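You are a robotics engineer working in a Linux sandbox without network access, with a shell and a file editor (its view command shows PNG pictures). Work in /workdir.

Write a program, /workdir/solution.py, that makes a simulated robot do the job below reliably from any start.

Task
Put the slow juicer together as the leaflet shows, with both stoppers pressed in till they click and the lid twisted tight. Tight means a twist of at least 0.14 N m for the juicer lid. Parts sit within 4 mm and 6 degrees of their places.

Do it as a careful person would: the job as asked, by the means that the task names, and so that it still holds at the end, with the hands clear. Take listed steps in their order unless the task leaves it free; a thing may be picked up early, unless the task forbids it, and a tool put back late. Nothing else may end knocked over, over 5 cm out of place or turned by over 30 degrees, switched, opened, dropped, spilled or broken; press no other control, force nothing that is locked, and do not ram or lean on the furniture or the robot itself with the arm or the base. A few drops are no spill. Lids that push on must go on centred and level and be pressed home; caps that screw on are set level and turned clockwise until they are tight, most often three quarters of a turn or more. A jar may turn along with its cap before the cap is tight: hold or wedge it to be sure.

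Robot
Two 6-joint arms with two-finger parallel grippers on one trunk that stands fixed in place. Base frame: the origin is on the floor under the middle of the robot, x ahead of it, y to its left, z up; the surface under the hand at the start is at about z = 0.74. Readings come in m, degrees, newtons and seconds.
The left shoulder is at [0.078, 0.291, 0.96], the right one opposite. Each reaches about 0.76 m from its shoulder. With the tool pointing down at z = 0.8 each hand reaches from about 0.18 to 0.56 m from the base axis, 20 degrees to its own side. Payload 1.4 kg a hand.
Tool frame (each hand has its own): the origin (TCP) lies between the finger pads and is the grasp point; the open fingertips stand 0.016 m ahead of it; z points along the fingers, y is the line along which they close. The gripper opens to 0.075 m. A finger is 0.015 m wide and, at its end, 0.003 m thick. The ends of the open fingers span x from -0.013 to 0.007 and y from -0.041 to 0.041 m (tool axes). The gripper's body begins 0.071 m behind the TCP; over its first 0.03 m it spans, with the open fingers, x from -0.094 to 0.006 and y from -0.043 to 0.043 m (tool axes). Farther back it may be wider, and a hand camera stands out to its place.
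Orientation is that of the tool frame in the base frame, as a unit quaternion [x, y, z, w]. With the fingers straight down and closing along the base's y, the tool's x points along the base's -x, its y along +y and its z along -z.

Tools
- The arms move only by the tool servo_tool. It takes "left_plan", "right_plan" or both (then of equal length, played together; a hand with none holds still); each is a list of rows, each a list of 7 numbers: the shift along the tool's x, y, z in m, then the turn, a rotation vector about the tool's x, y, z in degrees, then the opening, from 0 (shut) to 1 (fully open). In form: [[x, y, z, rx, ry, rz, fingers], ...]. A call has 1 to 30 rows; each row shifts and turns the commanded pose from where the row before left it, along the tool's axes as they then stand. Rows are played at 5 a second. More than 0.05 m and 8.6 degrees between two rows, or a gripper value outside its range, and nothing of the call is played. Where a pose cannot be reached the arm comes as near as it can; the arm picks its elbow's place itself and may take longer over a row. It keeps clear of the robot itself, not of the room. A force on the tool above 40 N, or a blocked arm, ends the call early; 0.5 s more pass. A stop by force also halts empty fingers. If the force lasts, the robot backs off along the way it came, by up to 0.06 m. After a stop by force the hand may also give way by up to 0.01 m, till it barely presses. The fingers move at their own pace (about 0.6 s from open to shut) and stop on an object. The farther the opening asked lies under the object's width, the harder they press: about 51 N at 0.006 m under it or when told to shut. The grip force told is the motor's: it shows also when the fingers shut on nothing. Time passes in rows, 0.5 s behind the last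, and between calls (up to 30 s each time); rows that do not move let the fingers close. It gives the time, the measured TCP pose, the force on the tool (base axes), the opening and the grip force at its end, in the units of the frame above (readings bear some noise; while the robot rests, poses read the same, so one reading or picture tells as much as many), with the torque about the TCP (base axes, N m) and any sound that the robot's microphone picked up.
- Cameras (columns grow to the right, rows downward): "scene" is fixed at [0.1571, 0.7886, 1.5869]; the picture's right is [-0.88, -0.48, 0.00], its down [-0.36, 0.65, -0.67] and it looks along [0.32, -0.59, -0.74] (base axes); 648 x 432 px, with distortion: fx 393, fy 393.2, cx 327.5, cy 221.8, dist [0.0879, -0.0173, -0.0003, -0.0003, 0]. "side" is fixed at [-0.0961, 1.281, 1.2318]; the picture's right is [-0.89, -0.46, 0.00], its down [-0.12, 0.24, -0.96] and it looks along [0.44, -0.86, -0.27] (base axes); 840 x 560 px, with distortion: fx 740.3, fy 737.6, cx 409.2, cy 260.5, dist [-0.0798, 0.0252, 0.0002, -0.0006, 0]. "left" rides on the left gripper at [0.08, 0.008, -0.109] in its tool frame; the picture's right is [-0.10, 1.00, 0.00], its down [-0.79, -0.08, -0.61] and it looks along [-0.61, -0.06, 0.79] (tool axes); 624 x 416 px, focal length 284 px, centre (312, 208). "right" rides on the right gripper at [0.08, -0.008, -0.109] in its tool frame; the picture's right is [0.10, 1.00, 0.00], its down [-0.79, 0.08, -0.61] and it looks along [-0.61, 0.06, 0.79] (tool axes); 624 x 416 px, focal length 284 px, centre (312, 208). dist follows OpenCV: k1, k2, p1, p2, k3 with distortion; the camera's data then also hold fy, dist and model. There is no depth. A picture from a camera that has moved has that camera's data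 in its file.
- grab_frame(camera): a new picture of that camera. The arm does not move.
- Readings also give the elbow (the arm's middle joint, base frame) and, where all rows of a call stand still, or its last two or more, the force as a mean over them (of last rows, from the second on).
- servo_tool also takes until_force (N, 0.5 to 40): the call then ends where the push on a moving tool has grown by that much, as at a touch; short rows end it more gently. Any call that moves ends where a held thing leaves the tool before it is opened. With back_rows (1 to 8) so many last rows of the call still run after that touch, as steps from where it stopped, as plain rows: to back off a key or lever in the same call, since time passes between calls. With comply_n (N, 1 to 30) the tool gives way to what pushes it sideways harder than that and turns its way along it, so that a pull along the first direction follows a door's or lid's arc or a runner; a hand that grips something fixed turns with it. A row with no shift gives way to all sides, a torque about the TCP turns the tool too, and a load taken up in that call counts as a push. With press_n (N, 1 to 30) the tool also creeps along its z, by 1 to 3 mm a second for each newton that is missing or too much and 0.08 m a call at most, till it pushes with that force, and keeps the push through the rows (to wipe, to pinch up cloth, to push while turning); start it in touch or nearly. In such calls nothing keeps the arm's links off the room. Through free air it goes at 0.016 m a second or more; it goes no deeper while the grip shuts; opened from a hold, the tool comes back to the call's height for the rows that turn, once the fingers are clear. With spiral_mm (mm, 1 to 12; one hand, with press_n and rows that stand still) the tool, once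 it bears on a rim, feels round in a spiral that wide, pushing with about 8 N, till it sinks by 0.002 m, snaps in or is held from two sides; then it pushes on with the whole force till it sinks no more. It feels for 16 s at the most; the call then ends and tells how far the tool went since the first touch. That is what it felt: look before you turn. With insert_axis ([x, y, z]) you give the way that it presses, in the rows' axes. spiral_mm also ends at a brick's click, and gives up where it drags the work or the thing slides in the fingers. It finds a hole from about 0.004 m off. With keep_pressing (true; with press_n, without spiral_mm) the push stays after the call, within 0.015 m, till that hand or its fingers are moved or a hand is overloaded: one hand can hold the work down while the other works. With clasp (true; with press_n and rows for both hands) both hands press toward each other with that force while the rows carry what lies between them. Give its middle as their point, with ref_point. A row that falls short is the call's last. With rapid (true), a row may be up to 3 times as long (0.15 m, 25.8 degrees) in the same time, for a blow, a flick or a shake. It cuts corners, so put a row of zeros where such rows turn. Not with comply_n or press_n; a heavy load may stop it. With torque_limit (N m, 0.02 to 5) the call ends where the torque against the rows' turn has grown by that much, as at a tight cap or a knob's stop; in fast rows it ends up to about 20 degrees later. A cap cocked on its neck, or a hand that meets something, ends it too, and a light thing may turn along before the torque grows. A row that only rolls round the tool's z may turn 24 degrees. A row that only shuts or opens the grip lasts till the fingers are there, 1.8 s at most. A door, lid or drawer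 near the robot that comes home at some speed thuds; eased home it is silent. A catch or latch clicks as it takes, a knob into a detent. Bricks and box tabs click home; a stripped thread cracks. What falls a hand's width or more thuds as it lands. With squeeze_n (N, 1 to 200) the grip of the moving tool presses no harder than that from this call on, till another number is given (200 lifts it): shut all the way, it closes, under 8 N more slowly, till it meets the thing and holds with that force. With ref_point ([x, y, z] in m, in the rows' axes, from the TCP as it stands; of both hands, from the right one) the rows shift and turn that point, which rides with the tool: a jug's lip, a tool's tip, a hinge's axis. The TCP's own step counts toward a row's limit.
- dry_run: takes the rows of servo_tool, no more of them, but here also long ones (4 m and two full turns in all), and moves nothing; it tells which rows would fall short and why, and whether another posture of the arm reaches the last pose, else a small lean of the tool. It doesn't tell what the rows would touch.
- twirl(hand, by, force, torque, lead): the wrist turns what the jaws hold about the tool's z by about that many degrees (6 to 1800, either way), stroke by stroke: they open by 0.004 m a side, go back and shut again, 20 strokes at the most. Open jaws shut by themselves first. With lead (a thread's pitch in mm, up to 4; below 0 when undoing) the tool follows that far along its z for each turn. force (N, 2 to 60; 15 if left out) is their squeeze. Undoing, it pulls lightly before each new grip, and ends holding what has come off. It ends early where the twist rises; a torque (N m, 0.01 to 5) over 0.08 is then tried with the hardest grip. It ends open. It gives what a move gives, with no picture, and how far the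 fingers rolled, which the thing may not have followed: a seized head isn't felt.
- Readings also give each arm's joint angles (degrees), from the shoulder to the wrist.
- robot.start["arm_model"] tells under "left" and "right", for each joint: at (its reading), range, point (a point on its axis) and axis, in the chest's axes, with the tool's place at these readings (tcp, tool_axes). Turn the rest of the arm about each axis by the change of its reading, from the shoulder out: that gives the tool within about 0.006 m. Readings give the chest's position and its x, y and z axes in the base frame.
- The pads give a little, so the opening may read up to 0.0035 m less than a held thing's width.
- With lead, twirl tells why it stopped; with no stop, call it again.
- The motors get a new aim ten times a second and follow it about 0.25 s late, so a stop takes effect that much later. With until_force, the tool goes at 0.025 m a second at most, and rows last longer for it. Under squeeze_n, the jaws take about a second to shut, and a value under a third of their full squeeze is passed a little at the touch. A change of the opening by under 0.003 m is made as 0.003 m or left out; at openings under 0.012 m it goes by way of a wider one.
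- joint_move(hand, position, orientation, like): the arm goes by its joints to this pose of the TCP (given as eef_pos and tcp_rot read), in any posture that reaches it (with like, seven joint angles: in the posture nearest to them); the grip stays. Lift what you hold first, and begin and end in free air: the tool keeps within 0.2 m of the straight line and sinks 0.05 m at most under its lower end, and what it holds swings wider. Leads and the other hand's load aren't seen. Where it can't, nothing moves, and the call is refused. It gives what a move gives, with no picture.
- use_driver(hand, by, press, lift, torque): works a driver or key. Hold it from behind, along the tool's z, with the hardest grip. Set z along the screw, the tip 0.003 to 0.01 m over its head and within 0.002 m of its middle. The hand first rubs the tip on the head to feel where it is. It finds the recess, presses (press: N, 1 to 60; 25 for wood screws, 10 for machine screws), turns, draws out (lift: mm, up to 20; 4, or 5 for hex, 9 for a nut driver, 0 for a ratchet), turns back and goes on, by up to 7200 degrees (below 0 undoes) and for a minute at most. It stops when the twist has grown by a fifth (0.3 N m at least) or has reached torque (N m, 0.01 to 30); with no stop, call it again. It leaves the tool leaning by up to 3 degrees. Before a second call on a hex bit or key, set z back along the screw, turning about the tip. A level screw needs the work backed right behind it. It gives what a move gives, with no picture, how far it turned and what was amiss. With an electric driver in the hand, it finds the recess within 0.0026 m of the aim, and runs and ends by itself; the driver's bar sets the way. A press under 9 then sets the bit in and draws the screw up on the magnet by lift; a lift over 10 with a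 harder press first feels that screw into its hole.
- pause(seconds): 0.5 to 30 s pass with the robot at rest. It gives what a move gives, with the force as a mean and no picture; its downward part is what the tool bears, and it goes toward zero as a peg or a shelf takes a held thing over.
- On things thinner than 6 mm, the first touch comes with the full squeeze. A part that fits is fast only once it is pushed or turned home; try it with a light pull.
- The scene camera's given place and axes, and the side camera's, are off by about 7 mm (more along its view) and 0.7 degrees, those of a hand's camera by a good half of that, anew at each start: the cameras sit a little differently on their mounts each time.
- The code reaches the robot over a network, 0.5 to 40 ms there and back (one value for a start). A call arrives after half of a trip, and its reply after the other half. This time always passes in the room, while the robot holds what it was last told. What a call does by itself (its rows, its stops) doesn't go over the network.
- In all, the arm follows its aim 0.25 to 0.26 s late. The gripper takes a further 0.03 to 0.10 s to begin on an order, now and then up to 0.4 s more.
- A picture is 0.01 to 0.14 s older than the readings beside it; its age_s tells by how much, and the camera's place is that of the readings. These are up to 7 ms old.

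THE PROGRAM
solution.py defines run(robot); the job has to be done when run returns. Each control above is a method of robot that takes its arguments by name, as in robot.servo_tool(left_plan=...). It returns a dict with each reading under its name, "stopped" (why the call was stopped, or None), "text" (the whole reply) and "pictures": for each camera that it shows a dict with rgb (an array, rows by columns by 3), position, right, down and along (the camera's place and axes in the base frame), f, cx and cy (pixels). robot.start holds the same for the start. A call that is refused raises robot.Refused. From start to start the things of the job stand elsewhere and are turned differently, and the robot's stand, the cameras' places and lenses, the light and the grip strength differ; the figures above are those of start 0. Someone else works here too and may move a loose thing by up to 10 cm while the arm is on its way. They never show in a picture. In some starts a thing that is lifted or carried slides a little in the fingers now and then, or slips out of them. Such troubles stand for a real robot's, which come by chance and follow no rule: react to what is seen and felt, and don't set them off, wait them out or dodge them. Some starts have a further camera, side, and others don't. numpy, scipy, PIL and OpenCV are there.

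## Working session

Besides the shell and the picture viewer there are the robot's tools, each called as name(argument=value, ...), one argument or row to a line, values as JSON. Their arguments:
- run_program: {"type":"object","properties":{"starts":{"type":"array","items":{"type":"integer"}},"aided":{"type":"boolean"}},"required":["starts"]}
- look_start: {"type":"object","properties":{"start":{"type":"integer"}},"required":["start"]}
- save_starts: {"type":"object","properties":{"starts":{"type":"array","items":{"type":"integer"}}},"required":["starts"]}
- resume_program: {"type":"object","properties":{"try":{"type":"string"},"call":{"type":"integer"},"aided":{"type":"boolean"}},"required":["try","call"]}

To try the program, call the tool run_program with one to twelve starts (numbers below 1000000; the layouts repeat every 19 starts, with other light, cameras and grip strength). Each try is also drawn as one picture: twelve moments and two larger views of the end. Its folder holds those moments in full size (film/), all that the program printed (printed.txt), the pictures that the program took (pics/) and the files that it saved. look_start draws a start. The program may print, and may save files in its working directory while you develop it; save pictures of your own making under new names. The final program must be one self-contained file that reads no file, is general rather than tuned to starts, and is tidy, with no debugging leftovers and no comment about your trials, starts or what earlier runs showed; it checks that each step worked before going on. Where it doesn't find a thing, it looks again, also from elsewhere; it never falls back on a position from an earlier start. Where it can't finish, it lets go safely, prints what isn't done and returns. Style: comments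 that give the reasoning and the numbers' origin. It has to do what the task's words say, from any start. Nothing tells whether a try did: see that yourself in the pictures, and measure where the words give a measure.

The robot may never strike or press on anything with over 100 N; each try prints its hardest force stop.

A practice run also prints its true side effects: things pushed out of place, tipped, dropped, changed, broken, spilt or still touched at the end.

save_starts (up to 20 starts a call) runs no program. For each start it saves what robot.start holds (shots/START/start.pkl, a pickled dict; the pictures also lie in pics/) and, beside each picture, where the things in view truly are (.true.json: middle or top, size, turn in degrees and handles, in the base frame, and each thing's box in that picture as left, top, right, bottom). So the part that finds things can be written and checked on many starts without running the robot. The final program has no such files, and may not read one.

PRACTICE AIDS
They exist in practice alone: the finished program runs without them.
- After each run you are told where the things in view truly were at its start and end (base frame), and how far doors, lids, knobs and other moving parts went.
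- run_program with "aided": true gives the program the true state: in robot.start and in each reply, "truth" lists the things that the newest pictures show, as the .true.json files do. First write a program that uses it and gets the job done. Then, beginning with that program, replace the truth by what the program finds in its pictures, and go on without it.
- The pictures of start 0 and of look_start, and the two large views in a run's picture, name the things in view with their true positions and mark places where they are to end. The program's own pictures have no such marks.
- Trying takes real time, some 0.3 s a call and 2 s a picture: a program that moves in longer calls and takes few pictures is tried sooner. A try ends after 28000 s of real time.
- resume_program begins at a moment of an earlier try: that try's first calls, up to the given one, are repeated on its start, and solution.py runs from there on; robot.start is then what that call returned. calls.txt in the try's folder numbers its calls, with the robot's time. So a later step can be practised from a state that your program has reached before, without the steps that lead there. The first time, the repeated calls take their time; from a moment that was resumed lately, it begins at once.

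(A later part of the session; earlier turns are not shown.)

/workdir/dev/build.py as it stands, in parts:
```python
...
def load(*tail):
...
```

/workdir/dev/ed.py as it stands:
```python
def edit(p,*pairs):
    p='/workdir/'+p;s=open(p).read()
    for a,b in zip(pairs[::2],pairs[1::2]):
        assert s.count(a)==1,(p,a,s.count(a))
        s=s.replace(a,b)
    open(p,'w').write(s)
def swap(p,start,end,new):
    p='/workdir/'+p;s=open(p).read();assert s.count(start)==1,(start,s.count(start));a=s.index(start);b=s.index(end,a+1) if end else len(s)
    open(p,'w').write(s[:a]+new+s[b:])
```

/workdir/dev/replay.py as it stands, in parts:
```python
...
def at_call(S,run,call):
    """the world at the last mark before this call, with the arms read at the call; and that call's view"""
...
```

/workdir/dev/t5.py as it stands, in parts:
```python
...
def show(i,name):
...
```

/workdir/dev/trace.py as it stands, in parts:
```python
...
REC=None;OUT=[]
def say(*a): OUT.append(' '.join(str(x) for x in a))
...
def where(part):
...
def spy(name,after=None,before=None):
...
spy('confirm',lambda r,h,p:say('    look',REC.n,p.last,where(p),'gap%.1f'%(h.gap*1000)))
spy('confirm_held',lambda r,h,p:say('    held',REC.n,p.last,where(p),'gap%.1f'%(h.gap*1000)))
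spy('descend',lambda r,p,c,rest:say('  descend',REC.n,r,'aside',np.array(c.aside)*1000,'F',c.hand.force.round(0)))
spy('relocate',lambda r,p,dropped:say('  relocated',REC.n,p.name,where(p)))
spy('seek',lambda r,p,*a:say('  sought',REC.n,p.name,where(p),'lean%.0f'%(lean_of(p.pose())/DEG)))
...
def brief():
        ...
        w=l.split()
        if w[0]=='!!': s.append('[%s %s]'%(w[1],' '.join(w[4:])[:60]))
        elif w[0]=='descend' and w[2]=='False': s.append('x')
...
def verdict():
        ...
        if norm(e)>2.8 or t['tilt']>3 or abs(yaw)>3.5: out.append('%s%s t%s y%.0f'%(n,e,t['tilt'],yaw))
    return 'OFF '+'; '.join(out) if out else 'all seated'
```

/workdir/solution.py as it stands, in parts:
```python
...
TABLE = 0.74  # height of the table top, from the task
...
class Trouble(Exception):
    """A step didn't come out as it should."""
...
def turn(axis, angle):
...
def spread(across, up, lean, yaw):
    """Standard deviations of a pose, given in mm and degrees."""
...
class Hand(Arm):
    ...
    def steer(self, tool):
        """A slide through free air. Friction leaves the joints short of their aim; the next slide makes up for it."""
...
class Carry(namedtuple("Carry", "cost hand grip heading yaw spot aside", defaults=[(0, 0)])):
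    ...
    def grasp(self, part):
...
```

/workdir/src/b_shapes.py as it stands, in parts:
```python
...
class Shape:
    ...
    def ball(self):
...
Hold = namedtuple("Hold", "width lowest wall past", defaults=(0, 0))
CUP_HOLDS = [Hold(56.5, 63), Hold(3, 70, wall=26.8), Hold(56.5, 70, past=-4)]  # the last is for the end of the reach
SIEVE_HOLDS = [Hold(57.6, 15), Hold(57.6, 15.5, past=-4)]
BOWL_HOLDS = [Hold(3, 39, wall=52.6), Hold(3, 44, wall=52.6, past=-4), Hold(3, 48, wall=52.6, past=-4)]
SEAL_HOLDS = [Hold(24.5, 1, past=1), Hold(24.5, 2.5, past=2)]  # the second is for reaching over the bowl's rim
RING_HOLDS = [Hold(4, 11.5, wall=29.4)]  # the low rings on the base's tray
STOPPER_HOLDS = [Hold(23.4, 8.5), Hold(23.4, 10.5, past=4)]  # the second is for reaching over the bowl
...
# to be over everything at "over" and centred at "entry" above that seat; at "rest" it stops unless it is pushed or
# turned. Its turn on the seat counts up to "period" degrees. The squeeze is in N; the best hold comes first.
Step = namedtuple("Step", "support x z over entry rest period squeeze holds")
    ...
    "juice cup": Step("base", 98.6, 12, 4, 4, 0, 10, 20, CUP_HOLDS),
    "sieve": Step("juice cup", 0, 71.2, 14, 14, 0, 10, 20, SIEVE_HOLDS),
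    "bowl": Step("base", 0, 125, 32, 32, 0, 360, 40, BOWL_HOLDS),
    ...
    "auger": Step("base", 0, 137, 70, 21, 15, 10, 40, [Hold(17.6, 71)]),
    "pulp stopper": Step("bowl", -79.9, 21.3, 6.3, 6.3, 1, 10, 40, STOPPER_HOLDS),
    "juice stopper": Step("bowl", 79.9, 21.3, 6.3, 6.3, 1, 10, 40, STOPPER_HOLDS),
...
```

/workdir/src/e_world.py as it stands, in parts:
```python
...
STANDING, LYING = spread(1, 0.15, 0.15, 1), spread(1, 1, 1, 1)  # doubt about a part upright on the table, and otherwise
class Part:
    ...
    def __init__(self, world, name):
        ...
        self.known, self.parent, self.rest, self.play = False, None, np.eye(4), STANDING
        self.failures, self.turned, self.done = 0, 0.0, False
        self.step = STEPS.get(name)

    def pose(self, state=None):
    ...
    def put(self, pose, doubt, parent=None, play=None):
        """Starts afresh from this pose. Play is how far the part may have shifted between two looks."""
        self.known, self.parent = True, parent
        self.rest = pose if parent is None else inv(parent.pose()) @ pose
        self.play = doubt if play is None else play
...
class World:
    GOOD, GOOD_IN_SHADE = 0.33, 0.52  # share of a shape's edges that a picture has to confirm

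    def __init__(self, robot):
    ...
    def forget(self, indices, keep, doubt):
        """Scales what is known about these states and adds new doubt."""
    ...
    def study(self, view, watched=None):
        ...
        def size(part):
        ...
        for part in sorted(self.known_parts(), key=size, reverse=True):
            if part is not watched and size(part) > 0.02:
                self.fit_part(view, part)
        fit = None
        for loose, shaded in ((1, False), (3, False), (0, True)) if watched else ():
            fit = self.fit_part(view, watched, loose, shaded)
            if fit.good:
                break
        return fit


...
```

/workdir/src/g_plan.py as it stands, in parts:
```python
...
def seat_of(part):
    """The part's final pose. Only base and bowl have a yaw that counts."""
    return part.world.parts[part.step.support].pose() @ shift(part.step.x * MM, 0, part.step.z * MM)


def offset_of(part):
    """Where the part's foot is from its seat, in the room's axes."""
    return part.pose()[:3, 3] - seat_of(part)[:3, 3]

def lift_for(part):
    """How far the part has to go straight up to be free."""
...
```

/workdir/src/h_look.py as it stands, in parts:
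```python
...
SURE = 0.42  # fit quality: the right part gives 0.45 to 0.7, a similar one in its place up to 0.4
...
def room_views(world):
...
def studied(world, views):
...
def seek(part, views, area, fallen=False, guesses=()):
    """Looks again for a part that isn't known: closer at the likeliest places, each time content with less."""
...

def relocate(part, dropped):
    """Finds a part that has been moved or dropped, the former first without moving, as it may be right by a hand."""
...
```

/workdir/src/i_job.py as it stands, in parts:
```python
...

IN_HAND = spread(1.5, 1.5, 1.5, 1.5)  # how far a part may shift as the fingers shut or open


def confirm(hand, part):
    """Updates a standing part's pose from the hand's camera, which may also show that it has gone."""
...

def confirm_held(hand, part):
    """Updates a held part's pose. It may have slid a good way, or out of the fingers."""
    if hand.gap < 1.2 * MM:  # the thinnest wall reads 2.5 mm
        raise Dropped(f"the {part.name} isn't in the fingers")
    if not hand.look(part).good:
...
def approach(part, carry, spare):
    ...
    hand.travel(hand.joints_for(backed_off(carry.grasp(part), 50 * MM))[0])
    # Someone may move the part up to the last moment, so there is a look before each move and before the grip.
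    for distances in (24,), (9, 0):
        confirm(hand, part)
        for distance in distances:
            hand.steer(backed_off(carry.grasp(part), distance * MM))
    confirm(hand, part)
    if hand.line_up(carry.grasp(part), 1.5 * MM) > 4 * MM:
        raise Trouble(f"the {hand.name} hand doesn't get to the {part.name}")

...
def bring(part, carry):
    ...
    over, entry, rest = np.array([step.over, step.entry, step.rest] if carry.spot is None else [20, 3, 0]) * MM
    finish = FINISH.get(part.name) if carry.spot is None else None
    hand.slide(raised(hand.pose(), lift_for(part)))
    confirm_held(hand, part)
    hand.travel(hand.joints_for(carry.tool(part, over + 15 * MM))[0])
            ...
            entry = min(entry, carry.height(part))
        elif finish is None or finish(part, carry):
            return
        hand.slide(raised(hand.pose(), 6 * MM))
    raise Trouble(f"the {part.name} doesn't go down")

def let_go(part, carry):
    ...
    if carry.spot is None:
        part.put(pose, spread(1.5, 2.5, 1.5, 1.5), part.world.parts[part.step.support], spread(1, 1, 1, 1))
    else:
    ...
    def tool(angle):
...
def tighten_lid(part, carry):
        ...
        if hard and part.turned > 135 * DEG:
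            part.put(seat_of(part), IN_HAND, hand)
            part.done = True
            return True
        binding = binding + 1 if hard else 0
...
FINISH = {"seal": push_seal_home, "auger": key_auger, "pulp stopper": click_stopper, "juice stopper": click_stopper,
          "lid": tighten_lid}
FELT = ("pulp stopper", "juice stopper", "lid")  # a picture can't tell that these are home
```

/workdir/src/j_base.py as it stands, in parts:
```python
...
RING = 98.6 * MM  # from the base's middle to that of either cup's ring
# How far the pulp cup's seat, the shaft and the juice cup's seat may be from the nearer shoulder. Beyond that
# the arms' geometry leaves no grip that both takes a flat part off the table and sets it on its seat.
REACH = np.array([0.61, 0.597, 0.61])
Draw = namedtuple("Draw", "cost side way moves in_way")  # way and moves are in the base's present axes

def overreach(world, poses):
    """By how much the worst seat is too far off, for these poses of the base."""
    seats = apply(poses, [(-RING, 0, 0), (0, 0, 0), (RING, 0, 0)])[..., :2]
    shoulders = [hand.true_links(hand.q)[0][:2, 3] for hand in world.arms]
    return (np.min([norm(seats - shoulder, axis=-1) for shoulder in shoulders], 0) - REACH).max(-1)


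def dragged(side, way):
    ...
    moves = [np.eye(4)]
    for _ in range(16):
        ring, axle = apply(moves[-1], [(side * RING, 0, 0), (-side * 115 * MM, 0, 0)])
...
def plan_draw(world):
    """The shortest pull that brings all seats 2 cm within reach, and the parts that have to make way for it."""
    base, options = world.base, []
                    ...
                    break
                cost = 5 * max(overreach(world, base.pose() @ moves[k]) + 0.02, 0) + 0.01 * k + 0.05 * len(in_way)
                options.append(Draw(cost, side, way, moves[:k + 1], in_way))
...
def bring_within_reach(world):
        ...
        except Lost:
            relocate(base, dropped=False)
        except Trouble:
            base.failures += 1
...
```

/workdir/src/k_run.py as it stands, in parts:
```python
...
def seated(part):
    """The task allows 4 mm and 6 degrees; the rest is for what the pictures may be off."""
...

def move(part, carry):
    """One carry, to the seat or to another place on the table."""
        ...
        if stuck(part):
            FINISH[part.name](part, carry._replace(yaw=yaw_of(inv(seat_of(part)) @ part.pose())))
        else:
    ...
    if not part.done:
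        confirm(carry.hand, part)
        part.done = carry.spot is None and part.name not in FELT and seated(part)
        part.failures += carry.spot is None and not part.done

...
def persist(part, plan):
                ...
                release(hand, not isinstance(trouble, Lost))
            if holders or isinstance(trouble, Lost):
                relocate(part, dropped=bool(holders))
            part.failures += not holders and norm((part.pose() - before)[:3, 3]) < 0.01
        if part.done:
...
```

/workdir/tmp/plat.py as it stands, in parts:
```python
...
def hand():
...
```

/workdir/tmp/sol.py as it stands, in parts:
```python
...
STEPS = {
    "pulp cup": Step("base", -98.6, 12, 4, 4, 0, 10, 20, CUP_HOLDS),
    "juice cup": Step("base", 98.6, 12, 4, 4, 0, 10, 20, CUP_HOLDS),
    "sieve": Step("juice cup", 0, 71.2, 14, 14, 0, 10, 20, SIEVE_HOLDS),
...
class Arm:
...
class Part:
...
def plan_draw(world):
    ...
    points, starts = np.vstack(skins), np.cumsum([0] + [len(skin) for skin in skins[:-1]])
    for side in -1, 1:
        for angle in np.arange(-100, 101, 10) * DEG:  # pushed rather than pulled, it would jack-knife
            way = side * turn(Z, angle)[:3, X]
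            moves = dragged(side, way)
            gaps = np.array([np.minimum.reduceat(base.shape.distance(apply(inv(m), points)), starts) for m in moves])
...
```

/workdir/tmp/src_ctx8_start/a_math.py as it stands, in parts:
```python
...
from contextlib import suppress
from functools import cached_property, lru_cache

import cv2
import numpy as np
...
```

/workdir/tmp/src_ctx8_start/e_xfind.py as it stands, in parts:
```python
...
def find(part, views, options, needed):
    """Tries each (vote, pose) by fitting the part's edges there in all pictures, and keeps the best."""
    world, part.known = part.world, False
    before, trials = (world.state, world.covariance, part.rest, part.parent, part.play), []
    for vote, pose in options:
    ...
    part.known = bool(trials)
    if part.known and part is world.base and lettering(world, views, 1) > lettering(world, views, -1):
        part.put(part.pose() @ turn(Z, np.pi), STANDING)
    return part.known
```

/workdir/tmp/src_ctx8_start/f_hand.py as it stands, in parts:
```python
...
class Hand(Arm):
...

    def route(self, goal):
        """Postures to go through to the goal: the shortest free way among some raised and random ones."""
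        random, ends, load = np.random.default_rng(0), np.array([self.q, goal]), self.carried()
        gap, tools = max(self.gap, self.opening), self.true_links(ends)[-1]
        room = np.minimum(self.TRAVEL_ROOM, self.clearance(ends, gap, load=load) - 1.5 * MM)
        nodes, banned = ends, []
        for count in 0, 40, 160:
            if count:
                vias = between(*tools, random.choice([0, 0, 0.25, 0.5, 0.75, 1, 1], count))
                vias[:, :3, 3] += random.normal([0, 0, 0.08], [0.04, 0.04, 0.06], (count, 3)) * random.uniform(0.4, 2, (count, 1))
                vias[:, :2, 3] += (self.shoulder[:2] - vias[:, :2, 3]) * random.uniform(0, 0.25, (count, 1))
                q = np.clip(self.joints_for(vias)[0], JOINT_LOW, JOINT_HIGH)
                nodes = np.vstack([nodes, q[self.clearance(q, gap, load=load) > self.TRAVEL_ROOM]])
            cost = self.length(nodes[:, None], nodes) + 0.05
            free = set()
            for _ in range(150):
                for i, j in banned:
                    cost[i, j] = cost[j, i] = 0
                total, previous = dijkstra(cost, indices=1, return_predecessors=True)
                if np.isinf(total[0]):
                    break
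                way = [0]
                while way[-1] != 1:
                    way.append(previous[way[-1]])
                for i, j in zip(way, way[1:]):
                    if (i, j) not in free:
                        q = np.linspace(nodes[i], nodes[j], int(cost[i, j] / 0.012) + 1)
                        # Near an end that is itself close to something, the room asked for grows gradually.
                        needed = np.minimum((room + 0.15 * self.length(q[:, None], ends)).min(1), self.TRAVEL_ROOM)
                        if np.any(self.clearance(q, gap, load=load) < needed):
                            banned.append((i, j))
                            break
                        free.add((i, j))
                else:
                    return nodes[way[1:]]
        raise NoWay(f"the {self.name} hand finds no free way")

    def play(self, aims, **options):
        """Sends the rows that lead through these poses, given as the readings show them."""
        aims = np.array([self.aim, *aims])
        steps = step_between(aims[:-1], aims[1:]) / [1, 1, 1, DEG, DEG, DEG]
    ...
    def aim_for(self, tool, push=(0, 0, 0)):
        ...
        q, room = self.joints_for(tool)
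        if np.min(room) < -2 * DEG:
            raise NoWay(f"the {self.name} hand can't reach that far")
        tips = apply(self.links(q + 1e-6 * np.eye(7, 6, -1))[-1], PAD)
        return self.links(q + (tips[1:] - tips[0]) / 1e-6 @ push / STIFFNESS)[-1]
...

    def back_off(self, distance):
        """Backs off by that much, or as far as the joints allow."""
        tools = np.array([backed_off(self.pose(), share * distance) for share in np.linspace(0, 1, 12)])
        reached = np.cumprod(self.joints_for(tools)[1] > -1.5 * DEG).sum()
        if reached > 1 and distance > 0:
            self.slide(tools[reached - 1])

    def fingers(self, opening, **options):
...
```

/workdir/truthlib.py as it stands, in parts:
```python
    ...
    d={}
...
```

```bash
cd /workdir/dev; OMP_NUM_THREADS=1 timeout 550 python3 t29.py 031; python3 - <<'E'
from ed import *
edit('src/f_hand.py','''        for count in 0, 40, 160:
            if count:
                vias = between(*tools, random.choice([0, 0, 0.25, 0.5, 0.75, 1, 1], count))
                vias[:, :3, 3] += random.normal([0, 0, 0.08], [0.04, 0.04, 0.06], (count, 3)) * random.uniform(0.4, 2, (count, 1))
                vias[:, :2, 3] += (self.shoulder[:2] - vias[:, :2, 3]) * random.uniform(0, 0.25, (count, 1))
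''','''        # Mostly the way leads up and toward the shoulder. At the end of the reach it may have to go sideways.
        for count, up, across in (0, 0, 0), (40, 0.08, 0.04), (120, 0.03, 0.06), (240, 0.06, 0.06):
            if count:
                vias, far = between(*tools, random.choice([0, 0, 0.25, 0.5, 0.75, 1, 1], count)), random.random((count, 1))
                vias[:, :3, 3] += random.normal([0, 0, up], [across, across, 0.7 * up], (count, 3)) * (0.4 + 1.6 * far)
                vias[:, :2, 3] += (self.shoulder[:2] - vias[:, :2, 3]) * random.uniform(0, 3 * up, (count, 1))
''','''            for _ in range(150):
''','''            for _ in range(60 + count):
''','''        if np.min(room) < -2 * DEG:
            raise NoWay(f"the {self.name} hand can't reach that far")
''','''        if np.min(room) < -5 * DEG:  # less than that is made up by the margins, or missed by a few millimetres
            raise NoWay(f"the {self.name} hand can't reach that far")
        q = np.clip(q, JOINT_LOW - 2 * DEG, JOINT_HIGH + 2 * DEG)
''','''    def back_off(self, distance):
        """Backs off by that much, or as far as the joints allow."""
        tools = np.array([backed_off(self.pose(), share * distance) for share in np.linspace(0, 1, 12)])
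        reached = np.cumprod(self.joints_for(tools)[1] > -1.5 * DEG).sum()
        if reached > 1 and distance > 0:
            self.slide(tools[reached - 1])
''','''    def back_off(self, distance, move=backed_off):
        """Backs off, or rises, by that much or as far as the joints allow."""
        tools = np.array([move(self.pose(), share * distance) for share in np.linspace(0, 1, 12)])
        reached = np.cumprod(self.joints_for(tools)[1] > -4 * DEG).sum()
        if reached > 1 and distance > 0:
            self.slide(tools[reached - 1])
''')
edit('src/b_shapes.py','''CUP_HOLDS = [Hold(56.5, 63), Hold(3, 70, wall=26.8), Hold(56.5, 70, past=-4)]  # the last is for the end of the reach
''','''# Of several holds the first is the surest; the later ones are for the end of the reach or for tight places.
CUP_HOLDS = [Hold(56.5, 63), Hold(3, 70, wall=26.8), Hold(56.5, 70, past=-4), Hold(3, 76.5, wall=26.8),
             Hold(56.5, 77, past=-3)]
''','''  # the second is for reaching over the bowl's rim
''','\n','''  # the second is for reaching over the bowl
''','\n','Step("juice cup", 0, 71.2, 14, 14,','Step("juice cup", 0, 71.2, 14, 2,','-79.9, 21.3, 6.3, 6.3, 1,','-79.9, 21.3, 6.3, 6.3, 2,',' 79.9, 21.3, 6.3, 6.3, 1,',' 79.9, 21.3, 6.3, 6.3, 2,',
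"The squeeze is in N; the best hold comes first.","The squeeze is in N.")
edit('src/i_job.py','''    finish = FINISH.get(part.name) if carry.spot is None else None
    hand.slide(raised(hand.pose(), lift_for(part)))
''','''    hand.back_off(lift_for(part), raised)
''','''        elif finish is None or finish(part, carry):
            return
        hand.slide(raised(hand.pose(), 6 * MM))
''','''        elif carry.spot is not None or finish(part, carry):
            return
        hand.back_off(6 * MM, raised)
''','''            part.put(seat_of(part), IN_HAND, hand)
            part.done = True
''','''            part.done = True
''','''FELT = ("pulp stopper", "juice stopper", "lid")  # a picture can't tell that these are home
''','''FELT = ("pulp stopper", "juice stopper", "lid")  # a picture can't tell that these are home


def finish(part, carry):
    """Pushes or turns a part home if it needs that. False if it doesn't go in here."""
    if part.name in FINISH:
        if not FINISH[part.name](part, carry):
            return False
        # Under such a load the arm bends by up to a centimetre, which its readings don't show.
        height = 0 if part.done else max(offset_of(part)[Z], 0)
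        part.put(raised(seat_of(part), height), IN_HAND, carry.hand)
    return True
''','''def confirm_held(''','''def inspect(hand, part):
    """Finds how a part has come to rest, from other sides if the hand's first picture shows too little of it."""
    world = part.world
    others = look_round(world, apply(part.pose(), part.shape.ball()[0]), 0.14, 3)
    fits = (world.study(view, part) for view in chain([world.view(hand.name)], others))
    if not any(fit.good and fit.support > 20 for fit in fits):
        raise Lost(f"the {part.name} isn't where it was put")


def confirm_held(''')
edit('src/a_math.py','from functools import cached_property, lru_cache\n','from functools import cached_property, lru_cache\nfrom itertools import chain\n')
edit('src/k_run.py','FINISH[part.name](part, carry._replace','finish(part, carry._replace','        confirm(carry.hand, part)\n','        inspect(carry.hand, part)\n')
edit('src/g_plan.py','''    """The part's final pose. Only base and bowl have a yaw that counts."""
    return part.world.parts[part.step.support].pose() @ shift(part.step.x * MM, 0, part.step.z * MM)
''','''    """The part's final pose. Only base and bowl have a yaw that counts."""
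    support = part.world.parts[part.step.support]
    seat = support.pose() @ shift(part.step.x * MM, 0, part.step.z * MM)
    if part.name == "sieve" and support.done:  # the sieve has more play than its cup, so it can take up half of that one's
        seat = shift(*-offset_of(support)[:2] / 2) @ seat
    return seat
''')
edit('src/j_base.py','''# How far the pulp cup's seat, the shaft and the juice cup's seat may be from the nearer shoulder. Beyond that
# the arms' geometry leaves no grip that both takes a flat part off the table and sets it on its seat.
REACH = np.array([0.61, 0.597, 0.61])
''','''# How far the pulp cup's seat, the shaft and the juice cup's seat may be from a shoulder, and how much less if the
# motor is in between. Beyond that the arms' geometry leaves hardly a grip that suits both table and seat.
REACH, LESS_BEHIND = np.array([0.622, 0.597, 0.622]), 0.035
''','''    shoulders = [hand.true_links(hand.q)[0][:2, 3] for hand in world.arms]
    return (np.min([norm(seats - shoulder, axis=-1) for shoulder in shoulders], 0) - REACH).max(-1)
''','''    reaches = np.array([seats - hand.true_links(hand.q)[0][:2, 3] for hand in world.arms])
    behind = np.maximum(np.sum(unit(reaches) * unit(seats - seats[..., 1:2, :]), -1), 0)
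    return (norm(reaches, axis=-1) + LESS_BEHIND * behind ** 2 - REACH).min(0).max(-1)
''','all seats 2 cm within','all seats 15 mm within','moves[k]) + 0.02, 0)','moves[k]) + 0.015, 0)','for _ in range(16):','for _ in range(18):')
edit('dev/trace.py',"spy('confirm_held',","spy('inspect',lambda r,h,p:say('    seen',REC.n,p.last,where(p)))\nspy('confirm_held',")
E
cat > t33.py <<'E'
from t4 import *
for h,goal in pickle.load(open('/workdir/tmp/cases.pkl','rb')):
    t0=time.time()
    try: print(len(h.route(goal)),end=' ')
    except NoWay as e: print(e,end=' ')
    print('%.1fs'%(time.time()-t0))
print([round(overreach(W,W.base.pose())*1000) for W in map(world_for,range(19))])
E
OMP_NUM_THREADS=1 timeout 550 python3 t33.py;OMP_NUM_THREADS=1 timeout 550 python3 t30.py 15 1 10
```

```text
031_start58 309 ['juicer bowl@170 d54 hand180/189 t264', 'juicer bowl@172 d23 hand171/171 t265']
031_start64 513 ['cup sieve@88 d66 hand111/77 t146', 'cup sieve@90 d18 hand127/112 t146']
031_start72 277 ['shaft seal@240 d51 hand58/45 t367']
the left hand finds no free way 7.4s
the left hand finds no free way 6.8s
the left hand finds no free way 6.1s
[-9, 26, -52, -11, -68, -30, -16, -54, -111, -10, 10, -85, -43, -10, -121, 116, -11, -116, -76]
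15 over 116
  0.19711909822973972 -1 [-1.   0.2 -0. ] 14 ['auger'] 0.6s
  aside auger 0.23561553907330274 right [ 0.4 -0.1]
  pinch 0.8727512022431932 right 25.000000000000004 [-124.1   14.7   21.5]
  -> [482.5  55.5] -3.879091503696558
15 over -14
1 over 26
  0.12000000000000001 1 [-0.2  1.   0. ] 7 ['sieve'] 0.6s
  aside sieve 0.20723603574180777 right [ 0.5 -0.2]
  pinch 5.885422136379744 left 45.00000000000001 [124.1  14.7  22.1]
  -> [539.8 137.6] 23.683676977831205
1 over -16
10 over 10
  0.03 -1 [-0.9  0.5 -0. ] 3 [] 0.7s
  pinch 0.7630115228966312 right 35.00000000000002 [-124.1   14.7   21.9]
  -> [522.2 176. ] 1.1390689597556511
10 over -15
```

```bash
cd /workdir/dev; cat > t33.py <<'E'
from t4 import *
for h,goal in pickle.load(open('/workdir/tmp/cases.pkl','rb'))[:2]:
    T=h.true_links(goal)[-1];load=h.carried();rnd=np.random.default_rng(1);ends=np.array([h.q,goal]);room=np.minimum(.015,h.clearance(ends,h.gap,load=load)-.0015)
    def free(a,b):
        q=np.linspace(a,b,int((h.length(a,b)+.05)/.012)+1);need=np.minimum((room+.15*h.length(q[:,None],ends)).min(1),.015);return (h.clearance(q,h.gap,load=load)-need).min()*1000
    for d in[(0,.06,.06),(0,.1,.04),(-.02,.08,.08),(-.03,.1,.1),(-.02,.12,.03),(-.01,.06,.03)]:
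        q=np.clip(h.joints_for(shift(*d)@T)[0],JOINT_LOW,JOINT_HIGH);print(d,'%.1f'%free(goal,q),'%.1f'%free(q,h.q),end=' | ')
    print()
    for a in h.q,:
        Ts=h.true_links(a)[-1];print(Ts[:3,3],[(d,round(free(a,h.joints_for(shift(*d)@Ts)[0]))) for d in[(0,0,.1),(0,0,.2)]])
E
OMP_NUM_THREADS=1 timeout 550 python3 t33.py
```

```text
(0, 0.06, 0.06) 1.3 -15.0 | (0, 0.1, 0.04) 1.5 -15.0 | (-0.02, 0.08, 0.08) -1.9 -15.0 | (-0.03, 0.1, 0.1) -2.0 -15.0 | (-0.02, 0.12, 0.03) -0.5 -15.0 | (-0.01, 0.06, 0.03) -2.5 -15.0 | 
[0.4 0.  0.9] [((0, 0, 0.1), 15), ((0, 0, 0.2), 15)]
(0, 0.06, 0.06) 0.9 -15.0 | (0, 0.1, 0.04) 1.5 -15.0 | (-0.02, 0.08, 0.08) -2.0 -15.0 | (-0.03, 0.1, 0.1) -2.1 -15.0 | (-0.02, 0.12, 0.03) 0.1 -15.0 | (-0.01, 0.06, 0.03) -2.0 -15.0 | 
[ 0.4 -0.2  0.9] [((0, 0, 0.1), 15), ((0, 0, 0.2), 15)]
```

```bash
cd /workdir/dev; python3 - <<'E'
from ed import *
swap('src/f_hand.py','    def route(self, goal):','    def play(','''    def route(self, goal):
        """Postures to go through to the goal: the shortest free way among more and more random ones."""
        random, ends, load = np.random.default_rng(0), np.array([self.q, goal]), self.carried()
        gap, tools, nodes = max(self.gap, self.opening), self.true_links(ends)[-1], ends
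        room = np.minimum(self.TRAVEL_ROOM, self.clearance(ends, gap, load=load) - 1.5 * MM)

        @lru_cache(None)
        def free(i, j):
            q = np.linspace(nodes[i], nodes[j], int(self.length(nodes[i], nodes[j]) / 0.012) + 5)
            # Near an end that is itself close to something, the room asked for grows gradually.
            needed = np.minimum((room + 0.12 * self.length(q[:, None], ends)).min(1), self.TRAVEL_ROOM)
            return np.all(self.clearance(q, gap, load=load) >= needed)

        # Mostly the way leads up and toward the shoulder. At the end of the reach it may have to go sideways.
        for count, up, across in (0, 0, 0), (40, 0.08, 0.04), (120, 0.05, 0.06), (240, 0.06, 0.07):
            if count:
                vias = between(*tools, random.choice([0, 0, 0.25, 0.5, 0.75, 1, 1], count))
                offsets = random.normal([0, 0, up], [across, across, 0.7 * up], (count, 3))
                vias[:, :3, 3] += offsets * random.uniform(0.4, 2, (count, 1))
                vias[:, :2, 3] += (self.shoulder[:2] - vias[:, :2, 3]) * random.uniform(0, 3 * up, (count, 1))
                q = np.clip(self.joints_for(vias)[0], JOINT_LOW, JOINT_HIGH)
                nodes = np.vstack([nodes, q[self.clearance(q, gap, load=load) > self.TRAVEL_ROOM]])
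            cost = self.length(nodes[:, None], nodes) + 0.05  # a link that is blocked gets cost 0
            # Links are tried only as a way needs them. In a hard case those at the two ends are all tried first.
            links = [(i, j) for i in (0, 1) for j in range(2, len(nodes)) if count > 40]
            for _ in range(60 + 2 * count):
                for i, j in links:
                    cost[i, j] = cost[j, i] = cost[i, j] * free(i, j)
                total, previous = dijkstra(cost, indices=1, return_predecessors=True)
                if np.isinf(total[0]):
                    break
                way = [0]
                while way[-1] != 1:
                    way.append(previous[way[-1]])
                links = [sorted(link) for link in zip(way, way[1:])]
                if all(free(*link) for link in links):
                    return nodes[way[1:]]
        raise NoWay(f"the {self.name} hand finds no free way")

''')
E
cat > t33.py <<'E'
from t4 import *
for h,goal in pickle.load(open('/workdir/tmp/cases.pkl','rb')):
    t0=time.time()
    try: print(np.round(h.true_links(h.route(goal))[-1][:,:3,3]*1000).tolist(),end=' ')
    except NoWay as e: print(e,end=' ')
    print('%.1fs'%(time.time()-t0))
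E
OMP_NUM_THREADS=1 timeout 550 python3 t33.py
```

```text
[[431.0, 31.0, 962.0], [576.0, 206.0, 1045.0], [665.0, 221.0, 910.0], [645.0, 135.0, 858.0]] 5.2s
[[432.0, -119.0, 940.0], [657.0, 209.0, 881.0], [644.0, 201.0, 855.0]] 2.3s
[[555.0, 223.0, 1060.0], [648.0, 285.0, 905.0], [639.0, 201.0, 857.0]] 2.7s
```

```bash
cd /workdir/dev; python3 - <<'E'
from ed import *
edit('src/j_base.py','''    for side in -1, 1:
''','''    for side in -1, 1:
        ring = apply(base.pose(), (side * RING, 0, 0))[:2]
        awkward = max(min(norm(ring - hand.shoulder[:2]) for hand in world.arms) - 0.5, 0)
''','''                cost = 5 * max(overreach(world, base.pose() @ moves[k]) + 0.015, 0) + 0.01 * k + 0.05 * len(in_way)
''','''                left = max(overreach(world, base.pose() @ moves[k]) + 0.015, 0)
                cost = 5 * left + awkward + 0.01 * k + 0.05 * len(in_way)
''')
E
OMP_NUM_THREADS=1 timeout 550 python3 t30.py 1
cat > t34.py <<'E'
from t4 import *
import sol
rows=[];rnd=np.random.default_rng(0)
for run in sys.argv[1:]:
    d=pickle.load(open(f'/workdir/runs/{run}/log.pkl','rb'));keep=pickle.load;pickle.load=lambda f:d
    ms=sorted(d['marks']);calls=[i+1 for i,e in enumerate(d['log']) if e[2]['pictures']]
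    for c in [c for c in calls if c<ms[0] and list(d['log'][c-1][2]['pictures'])[0] in('scene','side')]+[c for c in calls if c>ms[0]][::4]:
        if c<ms[0]:
            W,_,_=at_call(S,run,ms[0]+1);(n,p),=d['log'][c-1][2]['pictures'].items();v=W.view(n,dict(p,rgb=cv2.imdecode(p['rgb'],1)))
        else: W,v,_=at_call(S,run,c)
        cur=next(k for k in STEPS if not W.parts[k].done);W.parts[cur].known=c<ms[0];W.study(v);st=W.state.copy(),W.covariance.copy()
        for p in W.known_parts():
            if p.parent is not None or p.name=='leaflet': continue
            rest=p.rest
            for moved in(0,1):
                a=rnd.uniform(0,7);p.rest=shift(*moved*rnd.uniform(.04,.09)*np.array([np.cos(a),np.sin(a)]))@rest
                f=W.fit_part(v,p);rows.append((p.name,v.arm is None,moved,f.support,f.quality));W.state,W.covariance=st[0].copy(),st[1].copy()
            p.rest=rest
    pickle.load=keep
pickle.dump(rows,open(f'/workdir/tmp/miss_{sys.argv[1]}.pkl','wb'))
E
(OMP_NUM_THREADS=1 timeout 500 python3 t34.py 031_start67 028_start41 031_start66 & OMP_NUM_THREADS=1 timeout 500 python3 t34.py 031_start69 028_start44 028_start49; wait)
python3 - <<'E'
import pickle,glob,numpy as np
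R=sum((pickle.load(open(f,'rb')) for f in glob.glob('/workdir/tmp/miss_*.pkl')),[])
for n in sorted({r[0] for r in R}):
    s='%-14s'%n
    for room in(True,False):
        for moved in(0,1):
            q=[r[4] for r in R if r[:3]==(n,room,moved) and r[3]>(8 if room else 25)]
            s+=' | %s%d n%3d %s'%('RH'[not room],moved,len(q),' '.join('%.2f'%x for x in np.percentile(q,[0,5,50] if not moved else [50,80,100])) if q else '')
    print(s)
E
```

```text
1 over 26
  0.14460885821161049 -1 [-1.  -0.2 -0. ] 3 ['sieve'] 0.6s
  aside sieve 0.20723603574180777 right [ 0.5 -0.2]
  pinch 0.9347911060645145 left 25.000000000000004 [-124.1  -14.7   21.5]
  -> [520.8  95.5] 6.333867071224344
1 over -2
auger          | R0 n  9 0.59 0.63 0.74 | R1 n  8 0.02 0.04 0.06 | H0 n 11 0.45 0.46 0.73 | H1 n 18 0.02 0.04 0.11
base           | R0 n 14 0.47 0.47 0.55 | R1 n 14 0.06 0.10 0.17 | H0 n100 0.24 0.30 0.48 | H1 n100 0.05 0.09 0.25
bowl           | R0 n 11 0.32 0.36 0.55 | R1 n 12 0.07 0.14 0.18 | H0 n 15 0.43 0.48 0.60 | H1 n 19 0.10 0.15 0.22
cage           | R0 n  9 0.28 0.31 0.58 | R1 n 10 0.06 0.13 0.19 | H0 n 20 0.31 0.41 0.58 | H1 n 22 0.05 0.08 0.16
hopper         | R0 n 13 0.45 0.52 0.65 | R1 n 14 0.01 0.02 0.04 | H0 n 58 0.13 0.45 0.66 | H1 n 59 0.04 0.07 0.29
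juice cup      | R0 n 12 0.34 0.34 0.52 | R1 n 12 0.12 0.20 0.30 | H0 n  2 0.19 0.21 0.31 | H1 n  2 0.22 0.25 0.27
juice stopper  | R0 n 10 0.47 0.48 0.67 | R1 n  7 0.00 0.00 0.00 | H0 n 26 0.28 0.37 0.63 | H1 n 25 0.00 0.01 0.05
lid            | R0 n 12 0.01 0.02 0.51 | R1 n 12 0.09 0.13 0.33 | H0 n 67 0.22 0.28 0.50 | H1 n 65 0.10 0.13 0.34
pulp cup       | R0 n  9 0.68 0.70 0.77 | R1 n  8 0.02 0.09 0.15 | H0 n  0  | H1 n  0 
pulp stopper   | R0 n  8 0.64 0.65 0.72 | R1 n  8 0.00 0.00 0.01 | H0 n 14 0.00 0.33 0.66 | H1 n 13 0.00 0.00 0.02
pusher         | R0 n 12 0.52 0.53 0.61 | R1 n 11 0.02 0.05 0.10 | H0 n 38 0.21 0.53 0.70 | H1 n 32 0.03 0.05 0.12
screen         | R0 n  9 0.70 0.71 0.78 | R1 n  8 0.06 0.14 0.16 | H0 n 14 0.66 0.68 0.84 | H1 n 19 0.05 0.11 0.14
seal           | R0 n  8 0.53 0.56 0.67 | R1 n  8 0.00 0.00 0.01 | H0 n  3 0.60 0.61 0.66 | H1 n  5 0.00 0.00 0.00
sieve          | R0 n 11 0.42 0.44 0.54 | R1 n 11 0.02 0.04 0.11 | H0 n  6 0.60 0.61 0.65 | H1 n  6 0.01 0.02 0.05
```

```bash
cd /workdir/dev; python3 - <<'E'
from ed import *
edit('src/e_world.py','''        self.failures, self.turned, self.done = 0, 0.0, False
''','''        self.failures, self.turned, self.done = 0, 0.0, False
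        self.missed = 0  # pictures in a row that should have shown it and didn't
''','''        self.known, self.parent = True, parent
''','''        self.known, self.parent, self.missed = True, parent, 0
''','''            if part is not watched and size(part) > 0.02:
                self.fit_part(view, part)
''','''            if part is not watched and size(part) > (0.02 if view.arm else 0):
                fit = self.fit_part(view, part)
                if fit.support > (25 if view.arm else 8):
                    part.missed = 0 if fit.good else part.missed + (fit.quality < self.BARE)
''','''            if fit.good:
                break
''','''            if fit.good:
                watched.missed = 0
                break
''','''    GOOD, GOOD_IN_SHADE = 0.33, 0.52  # share of a shape's edges that a picture has to confirm
''','''    # The share of a shape's edges that a picture has to confirm, and what it may where the thing isn't.
    GOOD, GOOD_IN_SHADE, BARE = 0.33, 0.52, 0.22
''')
edit('src/e_xfind.py','''    world, part.known = part.world, False
''','''    world, part.known, last = part.world, False, part.pose()
''','''    if part.known and part is world.base and lettering(world, views, 1) > lettering(world, views, -1):
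        part.put(part.pose() @ turn(Z, np.pi), STANDING)
''','''    if part.known and part is world.base:
        # Its two ends look alike. At first the lettering tells them apart, later the way it stood before.
        if world.table is None:
            reversed_ = lettering(world, views, 1) > lettering(world, views, -1)
        else:
            reversed_ = part.pose()[:, X] @ last[:, X] < 0
        part.put(part.pose() @ turn(Z, np.pi * reversed_), spread(1, 0.15, 0.15, 1) if reversed_ else STANDING)
''')
edit('src/e_xfind.py','''            reversed_ = lettering(world, views, 1) > lettering(world, views, -1)
        else:
            reversed_ = part.pose()[:, X] @ last[:, X] < 0
        part.put(part.pose() @ turn(Z, np.pi * reversed_), spread(1, 0.15, 0.15, 1) if reversed_ else STANDING)
''','''            wrong_way = lettering(world, views, 1) > lettering(world, views, -1)
        else:
            wrong_way = part.pose()[:, X] @ last[:, X] < 0
        if wrong_way:
            part.rest = part.pose() @ turn(Z, np.pi)
            world.forget(part.state, 0, STANDING)
            world.state[part.state] = 0
'''.replace('''            part.rest = part.pose() @ turn(Z, np.pi)
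            world.forget(part.state, 0, STANDING)
            world.state[part.state] = 0
''','''            part.put(part.pose() @ turn(Z, np.pi), STANDING)
'''))
swap('src/h_look.py','def relocate(part, dropped):',None,'''def around(part):
    return part.pose()[:2, 3] + [[-0.16], [0.16]]  # a part is moved by 10 cm at the most, and few roll farther


def spotted(part):
    """Tries to find a part that may have been moved without moving an arm, as it may be right by a hand."""
    world, missed, part.known = part.world, part.missed, False
    views = room_views(world) + [world.view(hand.name) for hand in world.arms]
    found = find(part, views, likely_poses(part, views, around(part)) + [(0.5, part.pose())], SURE)
    part.known, part.missed = True, 0 if found else missed
    return found


def relocate(part):
    """Looks all round for a part that has been moved or dropped. Both hands have to be empty."""
    world, last, part.known = part.world, part.pose(), False
    for hand in world.arms:
        hand.back_off(TABLE + 0.15 - hand.pose()[Z, 3])
    # It may have stayed where it was or, over the juicer, have sunk onto its seat.
    over_seat, guesses = part.step and norm(offset_of(part)[:2]) < 0.03, [(0.5, last)]
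    if over_seat:
        guesses += [(0.5, shift(z=-offset_of(part)[Z]) @ last), (0.5, seat_of(part))]
    views = list(studied(world, look_round(world, last[:3, 3] if over_seat else (*last[:2, 3], TABLE), 0.22, 4)))
    seek(part, views + room_views(world), around(part), part.step is not None, guesses)


def check_table(hand):
    """Someone may move any loose thing while an arm is on its way. That spoils the plan if it is near the hand."""
    world = hand.world
    for view in room_views(world):
        world.study(view)
    for part in world.known_parts():
        if part.missed and part.parent is None:
            before = part.pose()[:3, 3]
            if not spotted(part) and part.missed > 2 and hand.load is None and part.name != "leaflet":
                relocate(part)
                raise Trouble(f"the {part.name} had to be looked for")
            after = part.pose()[:3, 3]
            if norm(after - before) > 0.01 and norm((after - hand.pose()[:3, 3])[:2]) < 0.15 + part.shape.radius:
                raise Trouble(f"the {part.name} has been moved")
''')
edit('src/i_job.py','''    # Someone may move the part up to the last moment, so there is a look before each move and before the grip.
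    for distances in (24,), (9, 0):
        confirm(hand, part)
        for distance in distances:
            hand.steer(backed_off(carry.grasp(part), distance * MM))
    confirm(hand, part)
''','''    # Someone may move the part up to the last moment, so there is a look before each move and before the grip.
    confirm(hand, part)
    check_table(hand)
    for distances in (24,), (9, 0):
        for distance in distances:
            hand.steer(backed_off(carry.grasp(part), distance * MM))
        confirm(hand, part)
''','''    confirm_held(hand, part)
    hand.steer(carry.tool(part, entry + 11 * MM))
''','''    confirm_held(hand, part)
    check_table(hand)
    hand.steer(carry.tool(part, entry + 11 * MM))
''')
edit('src/k_run.py','''            if holders or isinstance(trouble, Lost):
                relocate(part, dropped=bool(holders))
''','''            if holders or isinstance(trouble, Lost) and not spotted(part):
                relocate(part)
''')
edit('src/j_base.py','''            relocate(base, dropped=False)
''','''            if not spotted(base):
                relocate(base)
''')
edit('dev/trace.py',"lambda r,p,dropped:say('  relocated',REC.n,p.name,where(p)))","lambda r,p:say('  relocated',REC.n,p.name,where(p)))\nspy('spotted',lambda r,p:say('  spotted',REC.n,p.name,r,p.missed,where(p)))\nspy('check_table')",
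"        if w[0]=='!!': s.append(","        if w[0]=='spotted': s.append('(%s%s)'%(w[2][:3],'+' if 'True' in w else '-'))\n        elif w[0]=='!!': s.append(")
E
cd ..; python3 dev/build.py aid rec trace; python3 -m pyflakes solution.py 2>/dev/null | head; grep -n "def spotted" -A8 src/h_look.py
```

```text
2181 lines
104:def spotted(part):
105-    """Tries to find a part that may have been moved without moving an arm, as it may be right by a hand."""
106-    world, missed, part.known = part.world, part.missed, False
107-    views = room_views(world) + [world.view(hand.name) for hand in world.arms]
108-    found = find(part, views, likely_poses(part, views, around(part)) + [(0.5, part.pose())], SURE)
109-    part.known, part.missed = True, 0 if found else missed
110-    return found
111-
112-
```

```bash
cd /workdir/dev; python3 - <<'E'
from ed import *
edit('src/k_run.py','''def move(part, carry):''','''def judge(part):
    """Notes whether a part that has just been seen is in its place. From then on it goes along with its support."""
    part.done = part.name not in FELT and seated(part)
    if part.done and part.parent is None:
        settle(part)


def move(part, carry):''','''        part.done = carry.spot is None and part.name not in FELT and seated(part)
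''','''        judge(part)
''','''                relocate(part)
''','''                relocate(part)
            judge(part)
''')
edit('src/k_run.py','''                relocate(part)
            judge(part)
''','''                relocate(part)
            if holders or isinstance(trouble, Lost):
                judge(part)
''','''    part.done = part.name not in FELT and seated(part)
    if part.done and part.parent is None:
        settle(part)
''','''    if part.name not in FELT and seated(part):
        part.done = True
        if part.parent is None:
            part.put(part.pose(), SEATED, part.world.parts[part.step.support])
''')
edit('src/i_job.py','''part.step.support], spread(1, 1, 1, 1))''','''part.step.support], SEATED)''','''IN_HAND = spread(1.5, 1.5, 1.5, 1.5)  # how far a part may shift as the fingers shut or open
''','''# How far a part may shift as the fingers shut or open, and between two looks on its seat.
IN_HAND, SEATED = spread(1.5, 1.5, 1.5, 1.5), spread(1, 1, 1, 1)
''')
edit('dev/trace.py',"        if w[0]=='spotted'","        if s and w[0]=='!!' and s[-1].endswith(' '.join(w[4:])[:60]+']') and s[-1].startswith('['+w[1]): continue\n        if w[0]=='spotted'","    return 'OFF '+'; '.join(out) if out else 'all seated'","    return 'OFF '+'; '.join(out[:3]) if out else 'all seated'")
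E
cd ..; python3 dev/build.py aid rec trace
```

```text
2193 lines
```

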